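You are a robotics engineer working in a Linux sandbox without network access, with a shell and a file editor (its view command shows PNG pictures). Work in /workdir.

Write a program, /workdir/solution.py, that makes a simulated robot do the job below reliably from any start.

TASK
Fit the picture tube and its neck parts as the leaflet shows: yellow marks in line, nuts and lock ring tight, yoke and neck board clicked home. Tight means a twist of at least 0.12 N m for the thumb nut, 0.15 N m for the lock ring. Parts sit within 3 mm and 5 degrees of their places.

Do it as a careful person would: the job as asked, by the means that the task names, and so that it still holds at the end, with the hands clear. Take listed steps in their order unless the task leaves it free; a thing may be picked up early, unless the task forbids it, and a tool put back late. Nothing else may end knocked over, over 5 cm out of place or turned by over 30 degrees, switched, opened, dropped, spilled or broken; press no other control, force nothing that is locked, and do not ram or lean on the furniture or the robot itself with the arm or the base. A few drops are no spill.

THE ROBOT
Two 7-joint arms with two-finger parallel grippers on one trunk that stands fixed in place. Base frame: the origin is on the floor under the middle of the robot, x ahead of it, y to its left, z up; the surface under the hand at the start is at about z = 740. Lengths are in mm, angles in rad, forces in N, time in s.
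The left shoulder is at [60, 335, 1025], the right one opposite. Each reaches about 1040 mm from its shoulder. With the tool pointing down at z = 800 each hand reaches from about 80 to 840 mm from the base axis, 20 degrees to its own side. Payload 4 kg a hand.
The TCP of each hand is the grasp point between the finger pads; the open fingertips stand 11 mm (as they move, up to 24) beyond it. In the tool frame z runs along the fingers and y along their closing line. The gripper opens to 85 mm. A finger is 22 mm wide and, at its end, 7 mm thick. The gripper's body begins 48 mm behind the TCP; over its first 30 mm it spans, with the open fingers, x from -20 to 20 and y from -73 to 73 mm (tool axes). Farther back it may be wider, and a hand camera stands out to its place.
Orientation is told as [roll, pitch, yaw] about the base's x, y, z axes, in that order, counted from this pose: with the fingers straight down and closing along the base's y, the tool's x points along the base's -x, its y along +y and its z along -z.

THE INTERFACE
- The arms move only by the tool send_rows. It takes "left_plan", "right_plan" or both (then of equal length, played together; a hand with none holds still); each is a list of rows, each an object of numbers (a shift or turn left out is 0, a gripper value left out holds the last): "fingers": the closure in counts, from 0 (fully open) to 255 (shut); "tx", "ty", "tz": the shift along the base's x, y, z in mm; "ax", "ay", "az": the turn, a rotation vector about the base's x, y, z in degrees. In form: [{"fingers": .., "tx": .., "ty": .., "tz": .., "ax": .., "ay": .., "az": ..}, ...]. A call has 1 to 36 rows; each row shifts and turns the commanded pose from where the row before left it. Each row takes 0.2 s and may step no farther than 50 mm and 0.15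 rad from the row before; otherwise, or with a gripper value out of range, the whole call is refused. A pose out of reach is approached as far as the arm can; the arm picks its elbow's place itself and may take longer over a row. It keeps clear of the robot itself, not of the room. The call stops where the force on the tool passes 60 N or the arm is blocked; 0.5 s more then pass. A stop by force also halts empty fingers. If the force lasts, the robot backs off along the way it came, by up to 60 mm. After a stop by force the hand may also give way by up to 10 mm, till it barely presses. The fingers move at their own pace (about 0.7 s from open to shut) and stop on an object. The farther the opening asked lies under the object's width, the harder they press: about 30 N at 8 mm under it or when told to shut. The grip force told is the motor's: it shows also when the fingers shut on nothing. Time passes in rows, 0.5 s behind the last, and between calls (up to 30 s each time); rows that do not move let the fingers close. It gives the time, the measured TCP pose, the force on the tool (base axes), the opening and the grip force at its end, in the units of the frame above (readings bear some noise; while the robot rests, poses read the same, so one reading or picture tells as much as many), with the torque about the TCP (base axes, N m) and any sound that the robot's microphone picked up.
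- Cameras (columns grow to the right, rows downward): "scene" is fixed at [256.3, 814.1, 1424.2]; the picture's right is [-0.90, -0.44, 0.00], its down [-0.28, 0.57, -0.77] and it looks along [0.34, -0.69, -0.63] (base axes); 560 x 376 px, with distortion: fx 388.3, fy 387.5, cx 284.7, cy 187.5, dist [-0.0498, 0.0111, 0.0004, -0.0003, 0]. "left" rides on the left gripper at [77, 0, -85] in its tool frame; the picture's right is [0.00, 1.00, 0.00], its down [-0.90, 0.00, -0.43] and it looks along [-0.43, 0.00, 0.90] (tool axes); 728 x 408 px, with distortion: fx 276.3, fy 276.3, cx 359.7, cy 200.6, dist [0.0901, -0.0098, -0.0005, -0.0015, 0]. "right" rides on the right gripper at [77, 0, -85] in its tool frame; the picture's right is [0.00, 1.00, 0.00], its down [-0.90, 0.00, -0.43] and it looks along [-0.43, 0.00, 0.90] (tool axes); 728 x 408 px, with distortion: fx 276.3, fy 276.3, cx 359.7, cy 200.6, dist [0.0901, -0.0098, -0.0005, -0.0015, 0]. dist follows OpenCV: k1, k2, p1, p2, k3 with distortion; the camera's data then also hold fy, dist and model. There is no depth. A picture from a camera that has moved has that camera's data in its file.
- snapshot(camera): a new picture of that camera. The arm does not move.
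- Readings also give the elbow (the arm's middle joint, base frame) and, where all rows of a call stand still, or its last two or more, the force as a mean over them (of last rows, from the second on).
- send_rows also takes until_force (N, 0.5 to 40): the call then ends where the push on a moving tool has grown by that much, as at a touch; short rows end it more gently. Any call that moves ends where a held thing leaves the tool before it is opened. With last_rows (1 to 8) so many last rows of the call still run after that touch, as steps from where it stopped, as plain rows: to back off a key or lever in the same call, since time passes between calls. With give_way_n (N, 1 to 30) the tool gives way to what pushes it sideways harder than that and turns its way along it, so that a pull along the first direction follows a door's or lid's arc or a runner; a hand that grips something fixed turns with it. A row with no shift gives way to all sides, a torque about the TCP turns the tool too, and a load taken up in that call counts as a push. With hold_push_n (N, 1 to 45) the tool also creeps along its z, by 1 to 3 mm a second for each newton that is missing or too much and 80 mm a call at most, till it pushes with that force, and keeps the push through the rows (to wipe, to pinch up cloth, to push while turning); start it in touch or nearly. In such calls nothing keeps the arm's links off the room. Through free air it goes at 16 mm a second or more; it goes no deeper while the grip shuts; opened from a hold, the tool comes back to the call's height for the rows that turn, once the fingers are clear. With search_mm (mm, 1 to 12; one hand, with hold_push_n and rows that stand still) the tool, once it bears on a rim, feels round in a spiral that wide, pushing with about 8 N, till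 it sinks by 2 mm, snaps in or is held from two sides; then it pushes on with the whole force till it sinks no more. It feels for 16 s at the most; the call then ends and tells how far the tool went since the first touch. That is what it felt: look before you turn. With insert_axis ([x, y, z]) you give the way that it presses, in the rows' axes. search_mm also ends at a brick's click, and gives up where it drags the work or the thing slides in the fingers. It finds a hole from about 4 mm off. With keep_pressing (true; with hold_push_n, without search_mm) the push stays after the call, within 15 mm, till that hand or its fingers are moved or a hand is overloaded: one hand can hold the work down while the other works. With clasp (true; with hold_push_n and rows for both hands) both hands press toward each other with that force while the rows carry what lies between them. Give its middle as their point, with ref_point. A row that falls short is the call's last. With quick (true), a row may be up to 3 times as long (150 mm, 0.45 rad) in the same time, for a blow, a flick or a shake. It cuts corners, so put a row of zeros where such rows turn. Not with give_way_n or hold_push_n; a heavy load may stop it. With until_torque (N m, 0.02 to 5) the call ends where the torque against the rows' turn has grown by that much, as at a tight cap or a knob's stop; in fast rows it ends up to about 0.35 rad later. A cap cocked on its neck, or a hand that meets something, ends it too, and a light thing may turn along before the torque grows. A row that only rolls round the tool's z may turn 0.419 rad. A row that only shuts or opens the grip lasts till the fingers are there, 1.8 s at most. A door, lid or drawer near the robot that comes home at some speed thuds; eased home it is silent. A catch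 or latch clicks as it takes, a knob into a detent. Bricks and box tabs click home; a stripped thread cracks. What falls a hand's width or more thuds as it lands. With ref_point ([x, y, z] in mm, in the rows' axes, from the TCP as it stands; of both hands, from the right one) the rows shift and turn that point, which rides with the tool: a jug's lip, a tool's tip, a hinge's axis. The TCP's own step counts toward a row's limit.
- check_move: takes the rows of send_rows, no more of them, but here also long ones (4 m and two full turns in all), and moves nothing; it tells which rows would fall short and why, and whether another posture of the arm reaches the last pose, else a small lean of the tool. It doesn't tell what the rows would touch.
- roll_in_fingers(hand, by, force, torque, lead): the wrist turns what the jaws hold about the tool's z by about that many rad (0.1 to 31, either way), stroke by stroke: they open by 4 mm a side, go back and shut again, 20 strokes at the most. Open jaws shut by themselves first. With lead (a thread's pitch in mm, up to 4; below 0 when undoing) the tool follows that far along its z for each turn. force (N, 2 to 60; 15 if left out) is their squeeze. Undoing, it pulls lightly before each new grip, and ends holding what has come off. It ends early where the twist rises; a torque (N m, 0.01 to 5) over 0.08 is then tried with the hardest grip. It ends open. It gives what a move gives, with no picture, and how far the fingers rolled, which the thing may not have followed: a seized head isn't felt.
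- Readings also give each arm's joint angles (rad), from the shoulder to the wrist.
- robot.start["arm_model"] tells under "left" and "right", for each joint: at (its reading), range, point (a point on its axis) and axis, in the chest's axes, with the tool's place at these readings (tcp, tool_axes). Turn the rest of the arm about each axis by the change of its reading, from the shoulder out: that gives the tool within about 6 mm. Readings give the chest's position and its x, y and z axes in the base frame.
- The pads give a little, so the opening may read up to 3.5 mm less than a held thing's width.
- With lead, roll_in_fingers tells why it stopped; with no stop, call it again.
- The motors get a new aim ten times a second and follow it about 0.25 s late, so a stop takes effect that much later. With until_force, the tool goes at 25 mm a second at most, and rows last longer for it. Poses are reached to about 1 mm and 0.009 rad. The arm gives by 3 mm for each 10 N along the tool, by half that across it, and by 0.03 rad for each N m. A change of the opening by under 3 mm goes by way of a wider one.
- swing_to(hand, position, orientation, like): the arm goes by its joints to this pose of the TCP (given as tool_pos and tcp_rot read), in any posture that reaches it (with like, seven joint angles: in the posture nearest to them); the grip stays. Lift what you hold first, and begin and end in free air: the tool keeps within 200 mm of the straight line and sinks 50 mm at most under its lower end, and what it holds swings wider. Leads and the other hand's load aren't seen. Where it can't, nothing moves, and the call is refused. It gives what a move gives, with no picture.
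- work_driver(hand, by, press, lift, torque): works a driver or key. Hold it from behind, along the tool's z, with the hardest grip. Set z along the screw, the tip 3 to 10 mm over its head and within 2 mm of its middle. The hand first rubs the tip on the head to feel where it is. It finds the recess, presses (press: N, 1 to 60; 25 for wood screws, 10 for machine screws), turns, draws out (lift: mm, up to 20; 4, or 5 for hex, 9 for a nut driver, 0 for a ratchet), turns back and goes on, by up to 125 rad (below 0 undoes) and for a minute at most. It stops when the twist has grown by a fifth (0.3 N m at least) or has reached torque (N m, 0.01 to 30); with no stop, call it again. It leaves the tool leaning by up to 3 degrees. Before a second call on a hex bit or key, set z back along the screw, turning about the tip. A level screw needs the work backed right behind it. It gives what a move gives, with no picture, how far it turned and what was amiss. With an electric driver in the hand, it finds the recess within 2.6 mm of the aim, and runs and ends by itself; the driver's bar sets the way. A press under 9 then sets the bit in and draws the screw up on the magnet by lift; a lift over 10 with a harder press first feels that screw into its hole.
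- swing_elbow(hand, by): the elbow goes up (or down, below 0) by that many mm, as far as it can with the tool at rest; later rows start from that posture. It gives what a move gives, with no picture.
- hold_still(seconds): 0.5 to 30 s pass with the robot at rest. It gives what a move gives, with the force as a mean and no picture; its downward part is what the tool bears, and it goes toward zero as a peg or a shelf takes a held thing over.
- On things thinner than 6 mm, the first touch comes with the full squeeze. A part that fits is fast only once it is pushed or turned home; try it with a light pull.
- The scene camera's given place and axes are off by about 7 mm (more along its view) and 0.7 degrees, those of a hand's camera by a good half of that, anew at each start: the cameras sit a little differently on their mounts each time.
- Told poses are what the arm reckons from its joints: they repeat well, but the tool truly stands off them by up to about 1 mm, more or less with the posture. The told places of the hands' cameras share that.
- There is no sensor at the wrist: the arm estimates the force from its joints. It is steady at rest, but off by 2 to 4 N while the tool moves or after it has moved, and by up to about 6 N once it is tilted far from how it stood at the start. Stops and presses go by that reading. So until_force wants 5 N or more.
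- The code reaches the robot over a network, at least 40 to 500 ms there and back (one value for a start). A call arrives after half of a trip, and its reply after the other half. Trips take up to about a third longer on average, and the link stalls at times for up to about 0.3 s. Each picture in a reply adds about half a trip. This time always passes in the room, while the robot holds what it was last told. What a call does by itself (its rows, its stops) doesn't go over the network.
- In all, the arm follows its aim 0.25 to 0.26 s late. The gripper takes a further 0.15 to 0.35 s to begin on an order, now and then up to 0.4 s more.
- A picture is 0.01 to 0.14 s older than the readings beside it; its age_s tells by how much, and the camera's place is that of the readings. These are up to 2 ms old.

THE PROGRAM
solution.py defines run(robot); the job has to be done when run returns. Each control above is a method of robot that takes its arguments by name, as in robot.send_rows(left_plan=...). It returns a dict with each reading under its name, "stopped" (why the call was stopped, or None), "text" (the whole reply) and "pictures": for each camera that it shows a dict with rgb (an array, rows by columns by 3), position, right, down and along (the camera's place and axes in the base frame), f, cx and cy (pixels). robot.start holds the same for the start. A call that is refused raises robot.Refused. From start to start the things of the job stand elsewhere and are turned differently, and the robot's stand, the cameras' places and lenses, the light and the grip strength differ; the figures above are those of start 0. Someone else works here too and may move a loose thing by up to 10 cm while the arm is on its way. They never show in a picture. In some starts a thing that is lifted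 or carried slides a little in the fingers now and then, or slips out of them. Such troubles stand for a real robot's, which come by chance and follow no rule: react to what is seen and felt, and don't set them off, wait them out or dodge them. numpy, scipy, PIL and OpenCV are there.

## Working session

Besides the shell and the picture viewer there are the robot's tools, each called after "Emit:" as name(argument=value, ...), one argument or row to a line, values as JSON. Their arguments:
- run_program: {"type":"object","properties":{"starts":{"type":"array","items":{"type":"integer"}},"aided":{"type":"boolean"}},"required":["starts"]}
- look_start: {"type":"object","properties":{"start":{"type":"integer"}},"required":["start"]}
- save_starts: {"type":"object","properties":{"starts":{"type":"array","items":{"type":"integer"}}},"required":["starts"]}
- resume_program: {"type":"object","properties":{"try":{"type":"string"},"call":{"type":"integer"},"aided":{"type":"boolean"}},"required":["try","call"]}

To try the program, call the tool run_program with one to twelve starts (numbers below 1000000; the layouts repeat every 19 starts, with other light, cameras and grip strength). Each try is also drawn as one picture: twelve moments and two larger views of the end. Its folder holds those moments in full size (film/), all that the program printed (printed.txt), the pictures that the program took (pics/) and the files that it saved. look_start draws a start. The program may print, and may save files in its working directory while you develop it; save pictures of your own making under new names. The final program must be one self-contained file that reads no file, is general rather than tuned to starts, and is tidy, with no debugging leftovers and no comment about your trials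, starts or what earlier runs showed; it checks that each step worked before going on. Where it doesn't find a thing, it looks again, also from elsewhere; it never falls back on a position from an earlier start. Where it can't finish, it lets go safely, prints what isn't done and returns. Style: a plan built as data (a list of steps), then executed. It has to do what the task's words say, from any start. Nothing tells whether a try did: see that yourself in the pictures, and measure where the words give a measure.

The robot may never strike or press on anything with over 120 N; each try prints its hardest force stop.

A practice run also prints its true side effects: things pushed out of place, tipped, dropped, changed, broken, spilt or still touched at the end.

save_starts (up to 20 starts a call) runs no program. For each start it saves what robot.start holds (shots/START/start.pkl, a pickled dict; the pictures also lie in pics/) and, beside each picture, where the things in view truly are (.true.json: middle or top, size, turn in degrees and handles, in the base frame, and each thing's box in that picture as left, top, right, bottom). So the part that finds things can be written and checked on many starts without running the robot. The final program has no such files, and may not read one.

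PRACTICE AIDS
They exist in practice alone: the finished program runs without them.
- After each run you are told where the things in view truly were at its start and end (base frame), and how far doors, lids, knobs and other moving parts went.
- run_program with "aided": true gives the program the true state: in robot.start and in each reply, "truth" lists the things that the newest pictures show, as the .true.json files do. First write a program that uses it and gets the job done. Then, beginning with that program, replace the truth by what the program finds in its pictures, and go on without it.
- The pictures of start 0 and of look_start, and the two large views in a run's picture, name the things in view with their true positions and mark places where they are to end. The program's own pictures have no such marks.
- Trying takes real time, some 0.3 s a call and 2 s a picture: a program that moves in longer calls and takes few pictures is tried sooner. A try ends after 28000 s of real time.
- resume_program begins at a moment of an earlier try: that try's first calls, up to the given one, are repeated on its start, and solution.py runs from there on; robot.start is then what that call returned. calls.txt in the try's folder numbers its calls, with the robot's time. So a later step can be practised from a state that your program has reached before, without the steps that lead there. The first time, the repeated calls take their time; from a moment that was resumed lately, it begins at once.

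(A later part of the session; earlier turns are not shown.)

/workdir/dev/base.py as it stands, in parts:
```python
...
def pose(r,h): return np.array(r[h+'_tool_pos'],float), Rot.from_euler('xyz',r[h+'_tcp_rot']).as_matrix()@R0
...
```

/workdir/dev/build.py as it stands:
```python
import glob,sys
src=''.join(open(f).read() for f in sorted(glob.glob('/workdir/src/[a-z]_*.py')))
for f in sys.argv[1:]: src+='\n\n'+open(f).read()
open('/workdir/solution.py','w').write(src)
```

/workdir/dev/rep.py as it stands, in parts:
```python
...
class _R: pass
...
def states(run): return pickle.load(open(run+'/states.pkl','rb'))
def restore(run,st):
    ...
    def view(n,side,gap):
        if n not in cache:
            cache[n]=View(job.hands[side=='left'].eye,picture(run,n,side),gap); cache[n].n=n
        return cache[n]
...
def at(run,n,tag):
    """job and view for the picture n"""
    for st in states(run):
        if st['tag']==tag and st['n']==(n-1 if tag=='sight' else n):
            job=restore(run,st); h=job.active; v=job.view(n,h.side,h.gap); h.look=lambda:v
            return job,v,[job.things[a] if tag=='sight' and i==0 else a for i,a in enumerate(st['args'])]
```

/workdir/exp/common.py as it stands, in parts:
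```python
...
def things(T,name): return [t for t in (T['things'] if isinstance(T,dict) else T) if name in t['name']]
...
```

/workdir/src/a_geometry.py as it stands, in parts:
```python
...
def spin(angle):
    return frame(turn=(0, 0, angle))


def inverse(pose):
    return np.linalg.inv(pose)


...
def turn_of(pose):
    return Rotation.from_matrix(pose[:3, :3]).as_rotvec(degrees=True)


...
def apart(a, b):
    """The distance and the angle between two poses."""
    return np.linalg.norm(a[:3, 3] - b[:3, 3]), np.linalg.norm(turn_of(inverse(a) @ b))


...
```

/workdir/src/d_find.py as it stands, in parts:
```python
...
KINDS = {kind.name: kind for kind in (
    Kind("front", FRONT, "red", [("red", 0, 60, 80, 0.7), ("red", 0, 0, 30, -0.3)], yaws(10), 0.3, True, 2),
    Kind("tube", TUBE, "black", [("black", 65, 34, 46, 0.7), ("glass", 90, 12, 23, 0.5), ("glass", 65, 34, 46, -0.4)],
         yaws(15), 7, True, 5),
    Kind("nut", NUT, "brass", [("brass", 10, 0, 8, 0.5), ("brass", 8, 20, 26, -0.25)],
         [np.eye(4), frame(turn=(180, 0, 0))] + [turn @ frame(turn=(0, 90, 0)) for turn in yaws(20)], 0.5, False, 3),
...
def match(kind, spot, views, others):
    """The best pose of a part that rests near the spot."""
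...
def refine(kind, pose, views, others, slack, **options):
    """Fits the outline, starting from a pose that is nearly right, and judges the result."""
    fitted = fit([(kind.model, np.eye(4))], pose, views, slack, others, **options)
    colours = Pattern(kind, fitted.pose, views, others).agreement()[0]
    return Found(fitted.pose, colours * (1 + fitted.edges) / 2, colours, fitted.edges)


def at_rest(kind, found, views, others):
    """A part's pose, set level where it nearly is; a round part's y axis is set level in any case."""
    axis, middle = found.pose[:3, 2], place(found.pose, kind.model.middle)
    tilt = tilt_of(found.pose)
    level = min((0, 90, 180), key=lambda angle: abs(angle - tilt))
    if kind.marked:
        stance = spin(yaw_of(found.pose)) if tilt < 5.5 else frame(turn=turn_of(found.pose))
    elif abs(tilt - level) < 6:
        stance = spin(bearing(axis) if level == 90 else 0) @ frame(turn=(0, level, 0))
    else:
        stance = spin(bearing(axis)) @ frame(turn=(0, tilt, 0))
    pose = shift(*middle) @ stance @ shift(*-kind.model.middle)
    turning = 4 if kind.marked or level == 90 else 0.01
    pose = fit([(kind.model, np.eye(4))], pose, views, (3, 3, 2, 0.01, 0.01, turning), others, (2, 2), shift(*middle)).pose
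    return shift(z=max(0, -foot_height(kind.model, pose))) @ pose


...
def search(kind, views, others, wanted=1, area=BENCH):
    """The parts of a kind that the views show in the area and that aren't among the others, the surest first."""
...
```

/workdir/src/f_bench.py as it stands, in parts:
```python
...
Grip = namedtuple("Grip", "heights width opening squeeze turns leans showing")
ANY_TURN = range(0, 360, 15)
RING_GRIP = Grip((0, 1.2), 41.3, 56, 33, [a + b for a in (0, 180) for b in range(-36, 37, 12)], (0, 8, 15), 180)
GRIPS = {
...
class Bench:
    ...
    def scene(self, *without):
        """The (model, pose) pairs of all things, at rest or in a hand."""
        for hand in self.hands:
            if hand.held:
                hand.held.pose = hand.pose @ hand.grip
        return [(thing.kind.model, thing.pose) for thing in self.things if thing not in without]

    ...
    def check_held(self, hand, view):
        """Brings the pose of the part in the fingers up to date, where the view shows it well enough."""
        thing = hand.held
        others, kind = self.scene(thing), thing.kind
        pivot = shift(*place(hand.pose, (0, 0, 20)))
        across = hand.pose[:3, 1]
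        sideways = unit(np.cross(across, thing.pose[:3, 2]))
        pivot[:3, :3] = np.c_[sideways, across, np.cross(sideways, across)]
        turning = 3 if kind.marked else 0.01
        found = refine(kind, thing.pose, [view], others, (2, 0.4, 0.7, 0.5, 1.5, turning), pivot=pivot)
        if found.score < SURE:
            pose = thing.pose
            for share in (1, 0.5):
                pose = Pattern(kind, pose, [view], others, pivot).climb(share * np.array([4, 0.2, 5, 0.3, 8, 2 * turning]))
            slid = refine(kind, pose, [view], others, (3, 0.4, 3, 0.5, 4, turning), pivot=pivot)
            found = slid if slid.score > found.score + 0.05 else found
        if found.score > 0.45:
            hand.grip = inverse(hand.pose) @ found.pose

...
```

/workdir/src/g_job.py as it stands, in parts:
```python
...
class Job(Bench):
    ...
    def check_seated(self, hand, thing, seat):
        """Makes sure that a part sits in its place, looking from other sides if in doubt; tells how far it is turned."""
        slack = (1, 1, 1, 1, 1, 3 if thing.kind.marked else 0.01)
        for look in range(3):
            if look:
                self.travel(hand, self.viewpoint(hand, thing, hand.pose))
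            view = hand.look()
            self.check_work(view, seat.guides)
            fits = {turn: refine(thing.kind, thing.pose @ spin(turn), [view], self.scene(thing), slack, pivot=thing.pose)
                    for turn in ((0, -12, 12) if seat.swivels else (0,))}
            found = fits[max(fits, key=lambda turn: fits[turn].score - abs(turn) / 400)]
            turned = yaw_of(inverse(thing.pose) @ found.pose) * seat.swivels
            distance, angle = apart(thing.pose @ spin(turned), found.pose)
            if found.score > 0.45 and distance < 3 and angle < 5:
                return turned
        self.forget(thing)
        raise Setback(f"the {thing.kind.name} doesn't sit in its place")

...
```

```bash
cd /workdir; python3 - <<'E'
import re
def sub(path, old, new):
    s=open(path).read(); assert s.count(old)==1,(path,old,s.count(old)); open(path,'w').write(s.replace(old,new))
sub('src/f_bench.py','''RING_GRIP = Grip((0, 1.2), 41.3, 56, 33, [a + b for a in (0, 180) for b in range(-36, 37, 12)], (0, 8, 15), 180)''',
'''RING_FLATS = (-45, -15, 15, 45, 135, 165, 195, 225)
RING_GRIP = Grip((0, 1.2), 40.8, 56, 32, RING_FLATS, (0, 8, 15), 180)''')
sub('src/d_find.py','''def at_rest(''','''def refine_turned(kind, pose, views, others, slack, **options):
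    """Like refine(), for a part that may have turned a little about its own axis."""
    fits = {turn: refine(kind, pose @ spin(turn), views, others, slack, **options)
            for turn in ((0, -11, 11) if kind.marked else (0,))}
    return fits[max(fits, key=lambda turn: fits[turn].score - abs(turn) / 300)]


def at_rest(''')
sub('src/f_bench.py','''        found = refine(kind, thing.pose, [view], others, (2, 0.4, 0.7, 0.5, 1.5, turning), pivot=pivot)''',
'''        found = refine_turned(kind, thing.pose, [view], others, (2, 0.4, 0.7, 0.5, 1.5, turning), pivot=pivot)''')
sub('src/g_job.py','''            fits = {turn: refine(thing.kind, thing.pose @ spin(turn), [view], self.scene(thing), slack, pivot=thing.pose)
                    for turn in ((0, -12, 12) if seat.swivels else (0,))}
            found = fits[max(fits, key=lambda turn: fits[turn].score - abs(turn) / 400)]
''','''            found = refine_turned(thing.kind, thing.pose, [view], self.scene(thing), slack, pivot=thing.pose)
''')
E
cat dev/rep.py dev/th.py | head -90
```

```text
exec(open('/workdir/dev/lib.py').read())
class _R: pass
def picture(run,n,side):
    shots=[int(l.split()[0]) for l in open(run+'/calls.txt') if 'snapshot' in l]
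    files=sorted((f[:-5] for f in glob.glob(run+'/pics/*.json') if '/000_' not in f and 'true' not in f),key=lambda f:int(f.split('/')[-1].split('_')[0]))
    assert len(files)==len(shots),(len(files),len(shots))
    f=files[shots.index(n)]; assert f.endswith(side)
    p=json.load(open(f+'.json')); p['rgb']=cv2.imread(f+'.png')[:,:,::-1].copy(); return p
def states(run): return pickle.load(open(run+'/states.pkl','rb'))
def restore(run,st):
    job=Job.__new__(Job); job.hands=[]; job.missed=np.array([550.,0,740]); job.reserved=np.zeros((0,3))
    for side,h in zip(('right','left'),st['hands']):
        H=Hand.__new__(Hand); H.side=side; H.eye=Eye(); H.eye.mount=h['mount'].copy(); H.eye.grey=h['grey']; H.pose=h['pose']; H.gap=h['gap']; H.joints=h['joints']; H.grip=h['grip']; H.shoulder=h['shoulder']; H.sense=h['sense']; H.outward=np.sign(H.shoulder[1]); H.held=None; job.hands.append(H)
    cache={}
    def view(n,side,gap):
        if n not in cache:
            cache[n]=View(job.hands[side=='left'].eye,picture(run,n,side),gap); cache[n].n=n
        return cache[n]
    job.view=view; job.things=[]
    for name,pose,fitted,vs,sh in st['things']:
        t=Thing(name,pose.copy()); t.views=[view(*v) for v in vs]; t.fitted=fitted; t.shunned=list(sh); job.things.append(t)
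    for H,h in zip(job.hands,st['hands']):
        if h['held'] is not None: H.held=job.things[h['held']]
    job.active=job.hands[st['active']]; job.overview=[view(*v) for v in st['overview']]; job.seated={k:job.things[v] for k,v in st['seated'].items() if v is not None}
    return job
def at(run,n,tag):
    """job and view for the picture n"""
    for st in states(run):
        if st['tag']==tag and st['n']==(n-1 if tag=='sight' else n):
            job=restore(run,st); h=job.active; v=job.view(n,h.side,h.gap); h.look=lambda:v
            return job,v,[job.things[a] if tag=='sight' and i==0 else a for i,a in enumerate(st['args'])]
exec(open('/workdir/dev/rep.py').read())
_ref=refine; RL=[]
def refine(*a,**k):
    r=_ref(*a,**k); RL.append('%.2f(c%.2f e%.2f)'%r[1:]); return r
name=sys.argv[1]; ims=[]
for run in sorted(sum((glob.glob('/workdir/runs/'+g) for g in sys.argv[2].split(',')),[])):
    logs=open(run+'/log.txt').read()
    for st in states(run):
        if st['tag']=='held':
            h=st['hands'][st['active']]
            if name not in st['things'][h['held']][0]: continue
            job,v,a=at(run,st['n'],'held'); job.scene(); th=job.active.held; old=th.pose; RL.clear()
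            try: job.check_held(job.active,v); r=''
            except Setback as e: r='SETBACK'
            job.scene(); tool=job.active.pose[:3,:3]
            print(run[14:],st['n'],th.kind.name,'change',tool.T@(th.pose-old)[:3,3],tool.T@turn_of(th.pose@inverse(old)),RL,r)
            ims.append(draw(v,[(th.kind.model,th.pose)],sc=300))
sheet(ims[:24],cols=6)
```

```bash
cd /workdir; python3 dev/build.py dev/hook.py; cat dev/lib.py | head -30; cat > /tmp/t.py <<'E'
exec(open('/workdir/dev/rep.py').read())
_ref=refine; RL=[]
def refine(*a,**k):
    r=_ref(*a,**k); RL.append('%.2f'%r.score); return r
for run in sorted(glob.glob('/workdir/runs/019*')+glob.glob('/workdir/runs/020*')):
    for st in states(run):
        if st['tag']=='held':
            h=st['hands'][st['active']]
            if not KINDS[st['things'][h['held']][0]].marked: continue
            job,v,a=at(run,st['n'],'held'); job.scene(); th=job.active.held; old=th.pose; RL.clear()
            job.check_held(job.active,v); job.scene()
            d=turn_of(th.pose@inverse(old))
            if abs(d[2])>1.5 or float(RL[0])<max(map(float,RL[1:3]))+0.03: print(run[14:],st['n'],th.kind.name,'held',(th.pose-old)[:3,3],d,RL)
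        if st['tag']=='seated':
            job=restore(run,st); th=job.things[st['args'][1]]
            if not th.kind.marked or 'ring' in th.kind.name: continue
            h=job.active; v=job.view(st['n']+1,h.side,h.gap); RL.clear()
            f=refine_turned(th.kind,th.pose,[v],job.scene(th),(1,1,1,1,1,3),pivot=th.pose)
            print(run[14:],st['n'],th.kind.name,'seated',np.array(apart(f.pose,th.pose)),RL)
E
python3 /tmp/t.py
```

```text
import pickle,glob,json,sys,time,numpy as np
np.set_printoptions(suppress=True,precision=2,linewidth=200)
for _f in sorted(glob.glob('/workdir/src/[a-z]_*.py')): exec(compile(open(_f).read(),_f,'exec'))
def draw(view,items,sc=2,box_=None,hand=False,reach=3):
    im=np.clip(view.image/view.eye.grey*140,0,255).astype(np.uint8)[:,:,::-1]
    if box_ is None and items:
        q=np.concatenate([view.project(place(p,m.corners)) for m,p in items]); lo=np.clip(q.min(0)-12,0,[700,380]).astype(int); hi=np.clip(q.max(0)+12,lo+20,[728,408]).astype(int); box_=[*lo,*hi]
    if box_ is None: box_=[0,0,728,408]
    im=im[box_[1]:box_[3],box_[0]:box_[2]]
    if sc>20: sc=sc/max(im.shape[:2])
    im=cv2.resize(im,None,fx=sc,fy=sc,interpolation=cv2.INTER_CUBIC)
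    f=lambda q:tuple(np.round(((q-box_[:2])+.5)*sc-.5).astype(int))
    for m,p in items:
        l=outline(view,m,p,by_hand=not hand); q,w=trace(l,reach)
        for a,b,c in zip(view.project(l.points),q,w): cv2.circle(im,f(a),1,(0,255,0) if c>0 and np.linalg.norm(a-b)<1 else (0,255,255) if c>0 else (255,0,255),-1)
    return im
def sheet(ims,out='/workdir/dev/v.png',cols=3):
    h=max(i.shape[0] for i in ims); w=max(i.shape[1] for i in ims)
    ims=[cv2.copyMakeBorder(i,0,h-i.shape[0],0,w-i.shape[1],0) for i in ims]
    while len(ims)%cols: ims.append(np.zeros_like(ims[0]))
    cv2.imwrite(out,np.vstack([np.hstack(ims[i:i+cols]) for i in range(0,len(ims),cols)]))
019_start20 51 tube seated [0.96 0.15] ['0.76', '0.34', '0.36']
019_start44 49 tube seated [0.83 0.26] ['0.81', '0.36', '0.40']
019_start44 300 yoke seated [0.38 0.41] ['0.79', '0.69', '0.65']
019_start44 376 white ring held [-0.36 -0.03  0.01] [0.22 0.22 0.71] ['0.70', '0.68', '0.69', '0.70']
019_start44 377 white ring held [-0.36 -0.24  0.24] [0.27 0.21 0.94] ['0.70', '0.67', '0.67', '0.71']
019_start44 380 white ring held [ 0.05  0.24 -0.18] [ 0.19  0.36 -0.42] ['0.65', '0.66', '0.63', '0.57']
020_start39 48 tube seated [0.96 0.19] ['0.80', '0.34', '0.35']
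020_start39 308 yoke seated [0.43 0.91] ['0.80', '0.68', '0.73']
020_start39 480 neck board held [ 1.02 -1.48 -0.26] [-0.29 -0.29 -0.36] ['0.72', '0.73', '0.37']
020_start39 490 neck board seated [1.31 0.74] ['0.77', '0.77', '0.77']
020_start63 53 tube seated [1.1  0.16] ['0.79', '0.35', '0.35']
020_start63 282 yoke held [ 0.62 -0.64 -1.85] [-0.15  0.73  4.54] ['0.89', '0.72', '0.86']
020_start63 288 yoke seated [0.42 0.93] ['0.78', '0.72', '0.70']
020_start63 327 purple ring held [ 0.68 -0.99 -0.55] [-0.45 -0.24 10.19] ['0.81', '0.73', '0.95']
020_start63 330 purple ring held [ 0.22 -0.19 -0.01] [0.06 0.   8.43] ['0.80', '0.75', '0.91']
020_start63 354 white ring held [-1.56 -0.02 -0.2 ] [ 0.05 -0.25  3.99] ['0.67', '0.62', '0.64', '0.67']
020_start63 357 white ring held [ 0.19  0.12 -0.23] [-0.06 -0.17  0.09] ['0.63', '0.55', '0.61', '0.58']
020_start63 382 white ring held [-0.44 -0.18  0.25] [0.35 0.56 2.93] ['0.68', '0.68', '0.63', '0.65']
020_start63 385 white ring held [-0.07 -0.43  0.2 ] [-0.05 -0.01 -0.43] ['0.62', '0.63', '0.61', '0.65']
020_start63 434 green ring held [0.5  0.42 0.04] [ 0.29  0.06 -0.03] ['0.86', '0.84', '0.78']
020_start63 499 neck board seated [0.76 0.25] ['0.76', '0.77', '0.77']
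```

Emit:
run_program(
  starts=[41,30,32,35],
  aided=true,
)

```text
start 41: the program ran to its end; ended at 1182 s after 505 calls; force stops 0; side effects: none; picture: runs/021_start41/film.png
truly, at the start (base frame, mm): television front middle [625.0, 13.0, 760.0], turned 91.0 degrees; picture tube middle [655.0, 347.0, 846.0], turned -60.0 degrees; purple magnet ring middle [541.0, -206.0, 758.0], turned 80.0 degrees; purple magnet ring middle [599.0, -304.0, 758.0], turned -100.0 degrees; white magnet ring middle [480.0, -206.0, 758.0], turned 92.0 degrees; white magnet ring middle [540.0, -304.0, 758.0], turned -88.0 degrees; green magnet ring middle [481.0, -304.0, 758.0], turned -76.0 degrees; green magnet ring middle [599.0, -206.0, 758.0], turned 104.0 degrees; thumb nut middle [504.0, 61.0, 749.0], turned -69.0 degrees; thumb nut middle [486.0, -66.0, 749.0], turned 26.0 degrees; thumb nut middle [470.0, 355.0, 747.0], turned 108.0 degrees; thumb nut middle [744.0, 32.0, 749.0], turned 48.0 degrees; deflection yoke middle [705.0, -384.0, 777.0], turned -107.0 degrees; lock ring middle [819.0, -166.0, 746.0], turned -2.0 degrees; neck board middle [780.0, -63.0, 754.0], turned -110.0 degrees; red loom middle [720.0, -536.0, 743.0]
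truly, at the end (base frame, mm): television front middle [624.0, 14.0, 760.0], turned 91.0 degrees; picture tube middle [625.0, -11.0, 839.0], turned 91.0 degrees; purple magnet ring middle [621.0, -10.0, 868.0], turned 170.0 degrees; purple magnet ring middle [623.0, -7.0, 864.0], turned 111.0 degrees; white magnet ring middle [622.0, -15.0, 872.0], turned -128.0 degrees; thumb nut middle [691.0, -90.0, 777.0], turned -112.0 degrees; thumb nut middle [687.0, 70.0, 777.0], turned 6.0 degrees; thumb nut middle [563.0, -93.0, 777.0], turned -63.0 degrees; thumb nut middle [559.0, 67.0, 777.0], turned -23.0 degrees; deflection yoke middle [625.0, -11.0, 863.0], turned 91.0 degrees; lock ring middle [625.0, -11.0, 892.0], turned 0.0 degrees; neck board middle [625.0, -11.0, 936.0], turned 91.0 degrees; pilot bulb middle [700.0, 510.0, 765.0], turned -90.0 degrees; cartridge fuse middle [700.0, 600.0, 764.0], turned -90.0 degrees; red plug middle [697.0, -618.0, 745.0], turned -85.0 degrees; red loom middle [720.0, -536.0, 743.0]
purple ring 1: the purple ring slipped from the fingers
Done.
calls 505 time 1182.5 cpu 79

start 30: the program ran to its end; ended at 1683 s after 758 calls; force stops 0; side effects: none; picture: runs/021_start30/film.png
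truly, at the start (base frame, mm): television front middle [617.0, -40.0, 760.0], turned 113.0 degrees; picture tube middle [680.0, 283.0, 846.0], turned 20.0 degrees; purple magnet ring middle [491.0, -256.0, 758.0], turned 80.0 degrees; purple magnet ring middle [549.0, -354.0, 758.0], turned -100.0 degrees; white magnet ring middle [430.0, -256.0, 758.0], turned 92.0 degrees; white magnet ring middle [490.0, -354.0, 758.0], turned -88.0 degrees; green magnet ring middle [431.0, -354.0, 758.0], turned -76.0 degrees; green magnet ring middle [549.0, -256.0, 758.0], turned 104.0 degrees; thumb nut middle [459.0, 252.0, 747.0], turned 95.0 degrees; thumb nut middle [543.0, 316.0, 757.0], turned 56.0 degrees; thumb nut middle [432.0, 368.0, 749.0], turned 92.0 degrees; thumb nut middle [424.0, 25.0, 749.0], turned -98.0 degrees; deflection yoke middle [537.0, -468.0, 777.0], turned 92.0 degrees; lock ring middle [400.0, -182.0, 746.0], turned 116.0 degrees; neck board middle [682.0, -418.0, 754.0], turned -129.0 degrees; tube board middle [615.0, 235.0, 747.0], turned -85.0 degrees
truly, at the end (base frame, mm): television front middle [614.0, -42.0, 760.0], turned 112.0 degrees; picture tube middle [624.0, -65.0, 839.0], turned 112.0 degrees; purple magnet ring middle [621.0, -62.0, 864.0], turned 131.0 degrees; white magnet ring middle [623.0, -69.0, 872.0], turned -106.0 degrees; white magnet ring middle [627.0, -69.0, 876.0], turned -48.0 degrees; green magnet ring middle [625.0, -61.0, 884.0], turned 72.0 degrees; green magnet ring middle [628.0, -65.0, 880.0], turned 12.0 degrees; thumb nut middle [712.0, -116.0, 777.0], turned 39.0 degrees; thumb nut middle [593.0, -163.0, 778.0], turned -111.0 degrees; lock ring middle [624.0, -65.0, 892.0], turned 114.0 degrees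; cartridge fuse middle [650.0, 550.0, 764.0], turned -90.0 degrees; control knob middle [697.0, 505.0, 756.0], turned -125.0 degrees; control knob middle [695.0, 460.0, 756.0], turned -40.0 degrees; control knob middle [695.0, 550.0, 756.0], turned -70.0 degrees; ring board middle [560.0, -305.0, 749.0], turned -90.0 degrees; red loom middle [670.0, -586.0, 743.0]
nut 2: the nut binds before it is down
Done.
calls 758 time 1683.2 cpu 66

start 32: the program ran to its end; ended at 1102 s after 502 calls; force stops 0; side effects: none; picture: runs/021_start32/film.png
truly, at the start (base frame, mm): television front middle [600.0, 110.0, 760.0], turned -90.0 degrees; picture tube middle [609.0, 451.0, 846.0], turned -153.0 degrees; purple magnet ring middle [491.0, -106.0, 758.0], turned 80.0 degrees; purple magnet ring middle [549.0, -204.0, 758.0], turned -100.0 degrees; white magnet ring middle [430.0, -106.0, 758.0], turned 92.0 degrees; white magnet ring middle [490.0, -204.0, 758.0], turned -88.0 degrees; green magnet ring middle [431.0, -204.0, 758.0], turned -76.0 degrees; green magnet ring middle [549.0, -106.0, 758.0], turned 104.0 degrees; thumb nut middle [457.0, 326.0, 757.0], turned 144.0 degrees; thumb nut middle [707.0, 265.0, 749.0], turned 14.0 degrees; thumb nut middle [382.0, 185.0, 749.0], turned -23.0 degrees; thumb nut middle [448.0, 275.0, 749.0], turned -160.0 degrees; deflection yoke middle [767.0, 187.0, 777.0], turned 100.0 degrees; lock ring middle [569.0, -294.0, 746.0], turned 151.0 degrees; neck board middle [679.0, -56.0, 759.0], turned 0.0 degrees; ring board middle [560.0, -155.0, 749.0], turned -90.0 degrees
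truly, at the end (base frame, mm): television front middle [598.0, 110.0, 760.0], turned -90.0 degrees; picture tube middle [600.0, 134.0, 839.0], turned -90.0 degrees; purple magnet ring middle [601.0, 130.0, 864.0], turned -70.0 degrees; purple magnet ring middle [605.0, 134.0, 868.0], turned -10.0 degrees; white magnet ring middle [603.0, 138.0, 872.0], turned 49.0 degrees; white magnet ring middle [598.0, 138.0, 876.0], turned 110.0 degrees; green magnet ring middle [596.0, 131.0, 884.0], turned -130.0 degrees; green magnet ring middle [595.0, 135.0, 880.0], turned 170.0 degrees; thumb nut middle [663.0, 215.0, 777.0], turned 52.0 degrees; thumb nut middle [662.0, 55.0, 777.0], turned -41.0 degrees; thumb nut middle [534.0, 55.0, 777.0], turned -55.0 degrees; thumb nut middle [535.0, 215.0, 777.0], turned 177.0 degrees; deflection yoke middle [600.0, 134.0, 863.0], turned -90.0 degrees; lock ring middle [600.0, 134.0, 892.0], turned -137.0 degrees; neck board middle [600.0, 134.0, 936.0], turned -90.0 degrees; tube board middle [556.0, 394.0, 747.0], turned -87.0 degrees
nut 1: the front isn't where it was
white ring 2: the white ring slipped from the fingers
Done.
calls 502 time 1101.6 cpu 79

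start 35: the program ran to its end; ended at 1098 s after 496 calls; force stops 0; side effects: none; picture: runs/021_start35/film.png
truly, at the start (base frame, mm): television front middle [570.0, -135.0, 760.0], turned -13.0 degrees; picture tube middle [587.0, 85.0, 843.0], turned -98.0 degrees; purple magnet ring middle [491.0, -306.0, 758.0], turned 80.0 degrees; purple magnet ring middle [549.0, -404.0, 758.0], turned -100.0 degrees; white magnet ring middle [430.0, -306.0, 758.0], turned 92.0 degrees; white magnet ring middle [490.0, -404.0, 758.0], turned -88.0 degrees; green magnet ring middle [431.0, -404.0, 758.0], turned -76.0 degrees; green magnet ring middle [549.0, -306.0, 758.0], turned 104.0 degrees; thumb nut middle [453.0, 19.0, 749.0], turned -146.0 degrees; thumb nut middle [384.0, -5.0, 749.0], turned -139.0 degrees; thumb nut middle [402.0, -131.0, 749.0], turned -18.0 degrees; thumb nut middle [588.0, 288.0, 749.0], turned -173.0 degrees; deflection yoke middle [685.0, -355.0, 785.0], turned -75.0 degrees; lock ring middle [436.0, -508.0, 746.0], turned 93.0 degrees; neck board middle [634.0, -454.0, 759.0], turned -47.0 degrees; ring board middle [560.0, -355.0, 749.0], turned -90.0 degrees
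truly, at the end (base frame, mm): television front middle [571.0, -136.0, 760.0], turned -13.0 degrees; picture tube middle [547.0, -131.0, 839.0], turned -14.0 degrees; purple magnet ring middle [552.0, -131.0, 864.0], turned 6.0 degrees; white magnet ring middle [545.0, -127.0, 872.0], turned 127.0 degrees; green magnet ring middle [550.0, -135.0, 884.0], turned -53.0 degrees; green magnet ring middle [545.0, -135.0, 880.0], turned -114.0 degrees; thumb nut middle [454.0, -173.0, 777.0], turned 176.0 degrees; thumb nut middle [610.0, -211.0, 777.0], turned 180.0 degrees; thumb nut middle [639.0, -86.0, 777.0], turned -65.0 degrees; thumb nut middle [484.0, -49.0, 777.0], turned 149.0 degrees; deflection yoke middle [547.0, -131.0, 863.0], turned -13.0 degrees; lock ring middle [547.0, -131.0, 892.0], turned 126.0 degrees; neck board middle [547.0, -131.0, 936.0], turned -13.0 degrees; pilot bulb middle [650.0, 410.0, 765.0], turned -90.0 degrees; ring board middle [560.0, -355.0, 749.0], turned -90.0 degrees; control knob middle [695.0, 500.0, 756.0], turned -70.0 degrees
Done.
calls 496 time 1098.0 cpu 67
```

```bash
cd /workdir; grep -v '^   #' runs/021_start30/log.txt | cut -c1-170 | grep -E 'STEP|SETBACK|seated|NOTSEEN|set_down|seek|straighten|slide' | head -40; awk '/STEP nut 2 tighten/,/STEP nut 3 tighten/' runs/021_start30/log.txt > /tmp/n2.txt; cat dev/strokes.sh; bash dev/strokes.sh /tmp/n2.txt | head -c 6000
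```

```text
STEP tube fit_part #30 t67
   check_seated @49 tube [626.4 -62.9 838.2] y112.8 t0.2 | err [-0.6  1.1 -0.8] dy-0 truetilt 0 foot 746.0 0.81(c0.89 e0.83) 0.37(c0.63 e0.18) 0.34(c0.56 e0.22) off [ 0.7
STEP nut 1 fit_part #49 t121
   check_seated @68 nut [535.9 -13.6 781.5] y7.5 t0.1 | err [-1.1 -0.6 -0.5] dy0 truetilt 0 foot 773.0 0.96(c0.98 e0.97) off [0.3 0.2] turned 0.0 cpu0.2
STEP nut 2 fit_part #68 t150
   check_seated @91 nut [ 713.3 -115.7  781.7] y81.3 t0.0 | err [ 0.3  0.3 -0.3] dy0 truetilt 0 foot 773.0 0.96(c0.98 e0.95) off [0.7 0.8] turned 0.0 cpu0.2
STEP nut 3 fit_part #91 t211
   check_seated @111 nut [654.2  33.1 781.7] y-23.8 t0.1 | err [-0.8  0.1 -0.3] dy-0 truetilt 0 foot 773.0 0.95(c0.99 e0.92) off [0.2 0.2] turned 0.0 cpu0.2
STEP nut 4 fit_part #111 t252
   check_seated @132 nut [ 593.2 -162.8  781.6] y6.3 t0.1 | err [-0.8 -0.8 -0.4] dy-0 truetilt 0 foot 773.0 0.83(c0.88 e0.89) off [0.2 0.3] turned -0.0 cpu0.2
STEP front within reach draw_near #132 t287
STEP nut 1 tighten #132 t287
   check_seated @135 nut [535.9 -13.9 781.8] y6.4 t0.1 | err [ 0.9 -0.9 -0.2] dy0 truetilt 0 foot 773.0 0.97(c0.99 e0.96) off [0.  0.4] turned 0.0 cpu0.2
   check_seated @196 nut [535.4 -14.6 777.1] y6.7 t0.1 | err [ 0.4 -0.6  0.1] dy0 truetilt 0 foot 768.0 0.91(c0.96 e0.90) off [0.3 0.1] turned -0.0 cpu0.2
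STEP nut 2 tighten #196 t460
   check_seated @198 nut [ 713.2 -115.5  781.6] y81.7 t0.1 | err [ 0.2 -0.5 -0.4] dy0 truetilt 0 foot 773.0 0.96(c0.97 e0.98) off [0.3 0.5] turned 0.0 cpu0.2
   screw SETBACK the nut binds before it is down @248  (np.float64(0.975609756097561), 82)
   check_seated @252 nut [ 713.4 -116.   778.4] y81.7 t0.1 | err [ 0.4 -1.  -0.6] dy0 truetilt 0 foot 770.0 0.97(c0.98 e0.96) off [0.3 0.5] turned -0.0 cpu0.2
   check_seated @299 nut [ 713.3 -115.9  776.7] y81.6 t0.1 | err [ 0.3  0.1 -0.3] dy0 truetilt 0 foot 768.0 0.98(c0.99 e0.97) off [0.2 0.4] turned -0.0 cpu0.2
STEP nut 3 tighten #299 t710
   check_seated @301 nut [653.9  32.6 782.2] y-23.3 t0.1 | err [-0.1 -0.4  0.2] dy-0 truetilt 0 foot 773.0 0.97(c0.98 e0.99) off [0.2 0.7] turned -0.0 cpu0.2
   check_seated @400 nut [653.6  33.2 776.1] y-23.2 t0.6 | err [-0.4  0.2 -0.9] dy-0 truetilt 0 foot 768.0 0.91(c0.96 e0.89) off [0.8 0.2] turned 0.0 cpu0.2
STEP nut 4 tighten #400 t954
   check_seated @402 nut [ 594.3 -162.9  781.9] y6.6 t0.0 | err [ 0.3  0.1 -0.1] dy-0 truetilt 0 foot 773.0 0.96(c0.97 e0.97) off [0.1 0.4] turned 0.0 cpu0.2
   check_seated @469 nut [ 592.8 -163.5  777. ] y6.5 t0.0 | err [-0.2 -0.5 -1. ] dy0 truetilt 0 foot 769.0 0.92(c0.97 e0.90) off [0.4 0.2] turned -0.0 cpu0.2
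STEP yoke fit_part #469 t1120
   check_seated @487 yoke [623.9 -65.8 863. ] y111.6 t0.1 | err [-0.1 -0.8 -0. ] dy-0 truetilt 0 foot 826.0 0.80(c0.90 e0.77) 0.67(c0.85 e0.57) 0.69(c0.84 e0.64) off [ 0.
STEP purple ring 1 fit_part #487 t1160
   check_seated @506 purple ring [621.2 -62.3 864.5] y131.6 t0.1 | err [ 0.2 -0.3  0.5] dy-0 truetilt 0 foot 862.0 0.96(c0.99 e0.94) 0.76(c0.87 e0.74) 0.72(c0.86 e0.68) o
STEP purple ring 2 fit_part #506 t1193
   check_seated @529 purple ring [619.9 -66.6 868.8] y-168.4 t0.2 | err [ 0.9 -0.6  0.8] dy2 truetilt 0 foot 866.0 0.87(c0.95 e0.84) 0.77(c0.90 e0.71) 0.67(c0.84 e0.60) o
STEP white ring 1 fit_part #529 t1241
   check_seated @548 white ring [622.8 -70.1 872.5] y-108.5 t0.2 | err [ 0.8 -1.1  0.5] dy-0 truetilt 0 foot 870.0 0.99(c1.00 e0.98) 0.73(c0.83 e0.76) 0.72(c0.87 e0.65) o
STEP white ring 2 fit_part #548 t1278
   check_seated @567 white ring [627.1 -69.  876.6] y-48.5 t0.1 | err [1.1 0.  0.6] dy4 truetilt 0 foot 874.0 0.84(c0.91 e0.86) 0.70(c0.85 e0.65) 0.63(c0.76 e0.65) off [ 
   straighten
   check_seated @576 white ring [627.2 -69.  876.9] y-48.4 t0.2 | err [ 0.2 -0.   0.9] dy1 truetilt 0 foot 874.0 0.83(c0.90 e0.84) 0.68(c0.79 e0.70) 0.67(c0.79 e0.69) off
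STEP green ring 1 fit_part #576 t1322
   check_seated @598 green ring [628.5 -64.6 880.9] y11.6 t0.2 | err [ 0.5 -0.6  0.9] dy1 truetilt 0 foot 878.0 0.94(c0.98 e0.92) 0.71(c0.85 e0.67) 0.71(c0.84 e0.69) off 
STEP green ring 2 fit_part #598 t1360
grep -E "until_torque|^STEP.*tighten" $1 | python3 -c "
import sys,re
for l in sys.stdin:
    if l.startswith('STEP'): print('\n'+l.split('#')[0],end=''); continue
    az=re.search(r'\[(.*?)\]',l).group(1).split()[-1]; g=re.search(r' g([0-9./]+) ',l).group(1); st=re.search(r'STOP stopped in row (\d+)',l)
    print('%.0f:%s%s'%(-float(az),g.split('/')[0],'!%s'%st.group(1) if st else ''),end=' ')
print(g)"

STEP nut 2 tighten 260:14.8 260:14.8 260:15.2 260:16.0!9 11:16.0 11:16.0 11:16.0 11:16.0 11:16.0 11:16.0 11:16.0 260:14.8!6 11:14.8 11:14.8 11:14.8 11:14.8 11:14.8 11:14.8 11:14.8 260:15.6!10 11:15.6 11:15.6 11:15.6!4 260:16.0!5 11:16.0 11:16.0 11:16.0 11:16.0 11:16.0 11:16.0 11:16.0!4 11:16.0 11:16.0 11:16.0 11:16.0 11:16.0 11:16.0 11:16.0 260:16.0 260:14.8 156:15.2!3 11:15.2 11:14.8!4 
STEP nut 3 tighten 14.8/39
```

```bash
cd /workdir; for s in 41 30 32 35; do echo == $s; bash dev/strokes.sh runs/021_start$s/log.txt | sed 's/\(11:[0-9.]* \)\1\+/\1.. /g'; done; echo; head -30 /tmp/n2.txt | cut -c1-260 | sed 's/{[^}]*}//; s/send_ //'
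```

```text
== 41

STEP nut 1 tighten 215:16.1 215:14.9 215:14.9 215:15.2 215:15.5 215:16.1 215:14.9 215:14.9 215:15.5 215:16.1 142:14.9 11:15.2!4 11:15.2!3 
STEP nut 2 tighten 235:15.5 235:14.9 235:14.9 235:14.9 235:14.9 235:14.9 235:14.9 235:14.9 235:14.9 178:14.9!17 11:15.2!4 
STEP nut 3 tighten 230:16.1 230:16.1 230:16.1 230:15.5 230:14.9 230:14.9 230:14.9 230:14.9 230:14.9 223:15.5 11:14.9!4 11:15.2!3 
STEP nut 4 tighten 220:14.9 220:14.9 220:14.9 220:14.9 220:14.9 220:14.9 220:14.9 220:14.9 220:14.9 220:14.9!18 11:14.9!4 
STEP lock ring tighten 300:38.8 300:38.4 300:38.8 224:38.4!22 8:38.8!3 38.8/32
== 30

STEP nut 1 tighten 190:16.0 190:14.8 190:14.8 190:15.6!3 11:15.6 .. 11:15.2 190:14.8 190:14.8 190:15.6 190:16.0 190:16.0!10 11:16.0 .. 11:14.8 .. 190:14.8 190:14.8 190:14.8!19 11:14.8!4 
STEP nut 2 tighten 260:14.8 260:14.8 260:15.2 260:16.0!9 11:16.0 .. 260:14.8!6 11:14.8 .. 260:15.6!10 11:15.6 .. 11:15.6!4 260:16.0!5 11:16.0 .. 11:16.0!4 11:16.0 .. 260:16.0 260:14.8 156:15.2!3 11:15.2 11:14.8!4 
STEP nut 3 tighten 265:15.2 265:15.2!11 11:14.8 .. 265:16.0!7 11:16.0 .. 265:16.0 265:15.6 265:14.8 265:14.8!5 11:14.8 .. 265:15.6!11 11:15.6 .. 11:14.8 265:15.6!6 11:15.6 .. 265:14.8!19 11:14.8!4 
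STEP nut 4 tighten 180:16.0 180:16.0 180:16.0!4 11:16.0 .. 180:14.8 180:14.8 180:14.8 180:14.8!4 11:14.8 .. 180:16.0 180:16.0 180:16.0 180:16.0 180:16.0!8 11:16.0 .. 11:16.0!4 
STEP lock ring tighten 300:39.5!14 8:39.5 8:39.5 8:39.5 8:39.5 8:39.5 8:39.5 8:39.5 8:39.5 8:39.5 300:39.9!4 8:39.9 8:39.9 8:39.9 8:39.9 8:39.9 8:39.9 8:39.9 8:39.9 8:39.9 300:39.1!5 8:39.1 8:39.1 8:39.1 8:39.1 8:39.1 8:39.1 8:39.1 8:39.1 8:39.1 300:39.5!3 8:39.5 8:39.5 8:39.5 8:39.5 8:39.5 8:39.5 8:39.5 8:39.5 8:39.5 300:39.9 158:39.9!14 8:39.9!3 39.9/40
== 32

STEP nut 1 tighten 280:14.7 280:14.7 280:14.7 280:14.7 280:14.7 280:14.7 280:14.7 280:14.7!29 11:14.7 .. 11:14.7!4 45:14.7!6 11:14.7!4 
STEP nut 2 tighten 165:14.7 165:15.6 165:16.1 165:14.7 165:15.6 165:16.1 165:14.7 165:15.6 165:16.1 165:14.7 165:15.6 165:16.1 165:14.7 145:16.1!6 11:16.1!3 
STEP nut 3 tighten 210:16.1 210:15.6 210:14.7 210:15.6 210:15.6 210:14.7 210:15.6 210:15.6 210:14.7 210:15.6 193:14.7!13 11:14.7!4 
STEP nut 4 tighten 245:16.1 245:14.7 245:16.1 245:14.7 245:16.1 245:14.7 245:16.1 245:14.7 245:15.2 87:14.7!5 11:14.7!4 
STEP lock ring tighten 300:39.1 300:39.1 300:39.1 224:38.9!23 8:38.9!3 38.9/45
== 35

STEP nut 1 tighten 295:14.9 295:15.9 295:14.9 295:15.9 295:14.9 295:15.9 295:14.9 227:15.9 11:15.9 11:15.1 .. 11:15.9 .. 11:15.7 11:15.9 11:15.7 11:14.9 11:15.7 
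STEP nut 2 tighten 205:14.9 205:15.9 205:14.9 205:15.9 205:14.9 205:15.9 205:14.9 205:15.9 205:14.9 205:15.9 205:14.9 41:15.7 11:15.9 11:15.7 11:14.9 11:15.7 11:15.9 11:15.7 11:14.9 11:15.1!4 
STEP nut 3 tighten 240:14.9 240:14.9 240:14.9 240:15.1 240:15.9 240:15.7 240:14.9 240:14.9 240:15.7 132:15.1 11:15.9 .. 11:15.1 .. 11:15.9 
STEP nut 4 tighten 210:14.9 210:15.7 210:15.7 210:14.9 210:15.7 210:14.9 210:15.7 210:15.9 210:14.9 210:15.7 190:14.9 11:15.7 11:15.9 11:14.9 11:15.7 
STEP lock ring tighten 300:40.0 300:39.7 300:39.7 223:38.9!21 8:38.3!3 38.3/25

STEP nut 2 tighten #196 t460
   #197 466.7 r n24 [ 178.7 -101.6   -2.7   -0.3   -0.7  123.5] f154  -> [ 713.3 -115.4  828.8] [  0.2   0.  -51.2] F[0.3 1.  1.2] T[-0.23, 0.25, 0.33] g33.8/0 q[ 10  67 -30  37  28  80 101]  
   check_work @198 front [615.1 -41.6 759.4] y111.7 t0.1 | err [ 1.1 -0.6 -0.6] dy-0 truetilt 0 foot 740.0 change [-0.2  0.5 -0.2] [ 0. -0. -0.] e0.90 n133 cpu0.1
   check_seated @198 nut [ 713.2 -115.5  781.6] y81.7 t0.1 | err [ 0.2 -0.5 -0.4] dy0 truetilt 0 foot 773.0 0.96(c0.97 e0.98) off [0.3 0.5] turned 0.0 cpu0.2
   #199 468.4 r n1 [-0.1 -0.2 -0.9 -0.   0.   0. ]  -> [ 712.9 -115.6  827.2] [  0.2   0.1 -51.2] F[0.2 1.  1.5] T[-0.31, 0.24, 0.28] g33.8/0 q[ 10  67 -30  37  28  80 101]  
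   #200 469.4 r n1 [ 0.4 -0.   0.7 -0.   0.   0. ]  -> [ 713.3 -115.2  827.6] [  0.2   0.1 -51.1] F[-0.8  0.4  0.9] T[-0.12, 0.11, 0.38] g33.8/0 q[ 10  67 -30  37  28  80 101]  
   #201 470.4 r n1 [-0.  -0.4  0.3 -0.   0.  -0. ]  -> [ 713.5 -115.4  828.2] [  0.2   0.1 -51.2] F[-0.9  0.3  0.9] T[-0.17, 0.06, 0.41] g33.8/0 q[ 10  67 -30  37  28  80 101]  
   #202 472.4 r n5 [  0.   0. -22.  -0.   0.  -0.]  -> [ 713.5 -115.6  805.8] [  0.2   0.1 -51.2] F[0.3 1.1 1.2] T[-0.38, 0.23, 0.33] g33.8/0 q[ 10  69 -30  39  28  77 100]  
   screw
   #203 473.8 r n1 [0 0 0 0 0 0] f180  -> [ 713.5 -115.6  805.9] [  0.2   0.1 -51.2] F[0.5 0.8 0.9] T[-0.33, 0.21, 0.31] g24.7/0 q[ 10  69 -30  39  28  77 100]  
   #204 480.8 r n13 [   0.     0.    -0.6    0.     0.  -260. ] f255  -> [ 713.4 -114.4  805.5] [ 0.2 -0.2 48.6] F[-2.8  1.3  1.4] T[-0.1, -0.05, 0.26] g14.8/40 q[  33   72   58   41  -54   85 -131]  
   #205 486.4 r n12 [  0.    0.    0.    0.    0.  260.3] f180  -> [ 713.8 -116.6  806. ] [  0.   -0.1 -51.1] F[-0.2  0.4  1.1] T[-0.21, -0.05, 0.21] g24.7/0 q[  6  72 -48  38  46  81  95]  
   #206 493.4 r n13 [   0.     0.    -0.6    0.     0.  -260. ] f255  -> [ 713.1 -114.9  806.6] [ 0.2  0.  49. ] F[-3.2  3.3  2. ] T[-0.6, -0.15, 0.23] g14.8/40 q[  33   72   56   40  -53   84 -131]  
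   #207 499.0 r n12 [  0.    0.    0.    0.    0.  259.9] f180  -> [ 713.3 -116.   806. ] [  0.1   0.  -51.1] F[-0.6  1.6  0.6] T[-0.36, -0.04, 0.24] g24.7/0 q[  7  71 -43  38  41  80  96]  
   #208 505.4 r n13 [   0.     0.    -0.6    0.     0.  -260. ] f255  -> [ 713.8 -114.4  806.3] [ 0.1 -0.1 48.8] F[-0.3  2.2  1.3] T[-0.33, -0.18, 0.38] g15.2/40 q[  32   70   51   40  -47   83 -133]  
   #209 511.1 r n12 [  0.    0.    0.    0.    0.  260.1] f180  -> [ 713.4 -115.8  806.4] [  0.2  -0.2 -51.2] F[0.5 0.2 0.4] T[-0.3, 0.28, 0.08] g25.1/0 q[  6  72 -49  39  47  81  94]  
   #210 516.9 r n13 [   0.     0.    -0.6    0.     0.  -260. ] f255  -> [ 712.6 -114.6  805.6] [  0.1  -0.4 150.7] F[-1.7  1.6  0.4] T[-0.42, -0.06, 0.13] g16.0/40 q[ 23  66  17  39 -16  76 -41] STOP stopped in row 9 (right hand): 
   #211 518.3 r n1 [0 0 0 0 0 0] f180  -> [ 712.6 -114.6  805.7] [  0.   -0.4 150.8] F[-0.8  1.9  0.7] T[-0.38, -0.07, 0.17] g24.7/0 q[ 23  66  17  39 -16  76 -41]  
   #212 520.5 r n4 [  0.   0.  -0.   0.   0. -11.] f255  -> [ 712.6 -114.5  805.5] [  0.   -0.4 140.1] F[-0.2 -0.9  0.7] T[-0.06, 0.11, 0.08] g16.0/40 q[ 23  66  19  39 -18  76 -51]  
   #213 521.9 r n1 [0 0 0 0 0 0] f180  -> [ 712.5 -114.5  805.5] [  0.   -0.4 140.1] F[-0.5 -0.6  0.8] T[-0.06, 0.12, 0.08] g24.7/0 q[ 23  66  19  39 -18  76 -51]  
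   #214 524.0 r n4 [  0.   0.  -0.   0.   0. -11.] f255  -> [ 712.6 -114.4  805.6] [  0.   -0.4 129.1] F[-0.1  0.   2.6] T[-0.02, 0.04, 0.16] g16.0/40 q[ 24  66  20  40 -19  76 -61]  
   #215 526.0 r n1 [0 0 0 0 0 0] f180  -> [ 712.6 -114.3  805.6] [  0.   -0.4 129.1] F[-0.7 -0.2  2.5] T[0.0, -0.01, 0.19] g24.7/0 q[ 24  66  20  40 -19  76 -61]  
   #216 528.1 r n4 [  0.   0.  -0.   0.   0. -11.] f255  -> [ 712.7 -114.3  805.6] [  0.   -0.4 118.2] F[-0.7  0.6  0.5] T[-0.28, -0.04, 0.19] g16.0/40 q[ 24  66  22  40 -21  76 -72]  
   #217 529.5 r n1 [0 0 0 0 0 0] f180  -> [ 712.7 -114.3  805.5] [  0.   -0.4 118.2] F[-1.1  0.1  0.9] T[-0.26, -0.1, 0.15] g24.7/0 q[ 24  66  22  40 -21  76 -72]  
   #218 531.5 r n4 [  0.   0.  -0.   0.   0. -11.] f255  -> [ 712.9 -114.3  805.6] [ -0.1  -0.4 106.8] F[-1.2  0.7  0.3] T[-0.28, -0.28, 0.23] g16.0/40 q[ 25  66  24  40 -23  76 -83]  
   #219 532.9 r n1 [0 0 0 0 0 0] f180  -> [ 712.8 -114.3  805.6] [ -0.1  -0.4 106.8] F[-1.4  0.5  0.4] T[-0.24, -0.22, 0.26] g24.7/0 q[ 25  66  24  40 -23  76 -83]  
   #220 535.1 r n4 [  0.   0.  -0.   0.   0. -11.] f255  -> [ 713.  -114.2  805.7] [-0.1 -0.4 96. ] F[-0.5  0.5  0.3] T[-0.35, -0.01, 0.24] g16.0/40 q[ 25  66  25  40 -24  76 -93]  
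   #221 536.6 r n1 [0 0 0 0 0 0] f180  -> [ 712.9 -114.2  805.6] [-0.1 -0.4 96. ] F[-1.1  0.5  0.4] T[-0.32, -0.05, 0.26] g24.7/0 q[ 25  66  25  40 -24  76 -93]  
   #222 538.6 r n4 [  0.   0.  -0.   0.   0. -11.] f255  -> [ 713.1 -114.3  805.7] [ 0.  -0.5 84.9] F[2.1 1.1 0.6] T[-0.24, 0.08, 0.2] g16.0/40 q[  26   67   27   41  -26   77 -103]  
   #223 540.0 r n1 [0 0 0 0 0 0] f180  -> [ 712.8 -114.5  805.5] [ 0.  -0.5 84.9] F[ 0.  -0.1  0.6] T[-0.19, 0.03, 0.17] g24.7/0 q[  26   67   27   41  -26   77 -103]  
```

```bash
cd /workdir; cat > dev/stops.py <<'E'
import re,sys
import numpy as np
def parse(l):
    m=re.match(r'\s+#(\d+) ([\d.]+) send_ (.) n(\d+) \[(.*?)\]( f\d+)?.*-> \[(.*?)\] \[(.*?)\] F\[(.*?)\] T\[(.*?)\] g([\d.]+)/(\d+)',l)
    if not m: return None
    st=re.search(r'STOP stopped in row (\d+)',l)
    return dict(n=int(m[1]),rows=int(m[4]),az=float(m[5].split()[-1]),f=m[6],yaw=float(m[8].split()[-1]),T=float(m[10].split(',')[-1]),g=float(m[11]),stop=int(st[1]) if st else 0,tq='until_torque' in l)
for f in sys.argv[1:]:
    L=open(f).read().split('\n'); print('==',f)
    on=False
    for i,l in enumerate(L):
        if l.startswith('STEP'):
            on='tighten' in l
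            if on: print(l.split('#')[0],end=': '); tot=0; prev=None
            continue
        if not on: continue
        c=parse(l)
        if not c: 
            if 'check_seated' in l and tot: print(' total %.0f'%tot, l.split('foot')[1][:6])
            continue
        if c['tq']:
            d=(prev['yaw']-c['yaw'])%360
            if d>-c['az']+20: d-=360
            tot+=d
            if c['stop']:
                nx=parse(L[i+1]) or {}
                print('[@%.0f %.0f/%.0f T %.2f>%.2f>%s]'%(tot,d,-c['az'],prev['T'],c['T'],'%.2f'%nx['T'] if nx.get('az',1)==0 else '-'),end=' ')
        prev=c
E
python3 dev/stops.py runs/021_start*/log.txt runs/020_start*/log.txt runs/019_start44/log.txt
```

```text
== runs/021_start30/log.txt
STEP nut 1 tighten : [@589 18/190 T 0.09>0.34>0.34] [@1599 172/190 T 0.10>0.11>0.11] [@2228 171/190 T 0.16>0.19>0.25] [@2237 9/11 T 0.25>0.28>0.38]  total 2237  768.0
STEP nut 2 tighten : [@938 158/260 T 0.08>0.13>0.17] [@1106 91/260 T 0.07>0.30>0.30] [@1372 188/260 T 0.12>0.26>0.28] [@1402 8/11 T 0.20>0.24>-]  total 1402  770.0
[@1466 65/260 T 0.15>0.43>0.43] [@1542 9/11 T 0.12>0.35>0.30] [@2146 6/156 T -0.03>0.23>0.21] [@2163 6/11 T 0.04>0.03>0.13]  total 2163  768.0
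STEP nut 3 tighten : [@434 168/265 T 0.32>0.17>0.19] [@612 102/265 T 0.09>0.33>0.35] [@1559 75/265 T 0.12>0.34>0.36] [@1828 192/265 T 0.21>0.27>0.23] [@1946 40/265 T 0.05>0.42>0.41] [@2185 162/265 T 0.26>-0.09>0.17] [@2189 4/11 T 0.17>0.11>0.18]  total 2189  768.0
STEP nut 4 tighten : [@404 43/180 T 0.08>0.15>0.16] [@1054 33/180 T 0.09>0.17>0.19] [@1976 125/180 T 0.11>0.24>0.23] [@2015 7/11 T 0.12>0.40>0.32]  total 2015  769.0
STEP lock ring tighten : [@261 261/300 T 0.15>0.23>0.23] [@374 40/300 T 0.04>0.32>0.30] [@511 66/300 T 0.13>0.17>0.18] [@594 11/300 T 0.00>0.12>0.10] [@1088 122/158 T 0.10>0.07>0.20] [@1090 2/8 T 0.20>0.07>0.29]  total 1090  886.0
== runs/021_start32/log.txt
STEP nut 1 tighten : [@2240 279/280 T -0.04>-0.10>-] [@2268 7/11 T -0.05>-0.09>-0.03] Traceback (most recent call last):
  File "/workdir/dev/stops.py", line 19, in <module>
    if 'check_seated' in l and tot: print(' total %.0f'%tot, l.split('foot')[1][:6])
                                                             ~~~~~~~~~~~~~~~^^^
IndexError: list index out of range
```

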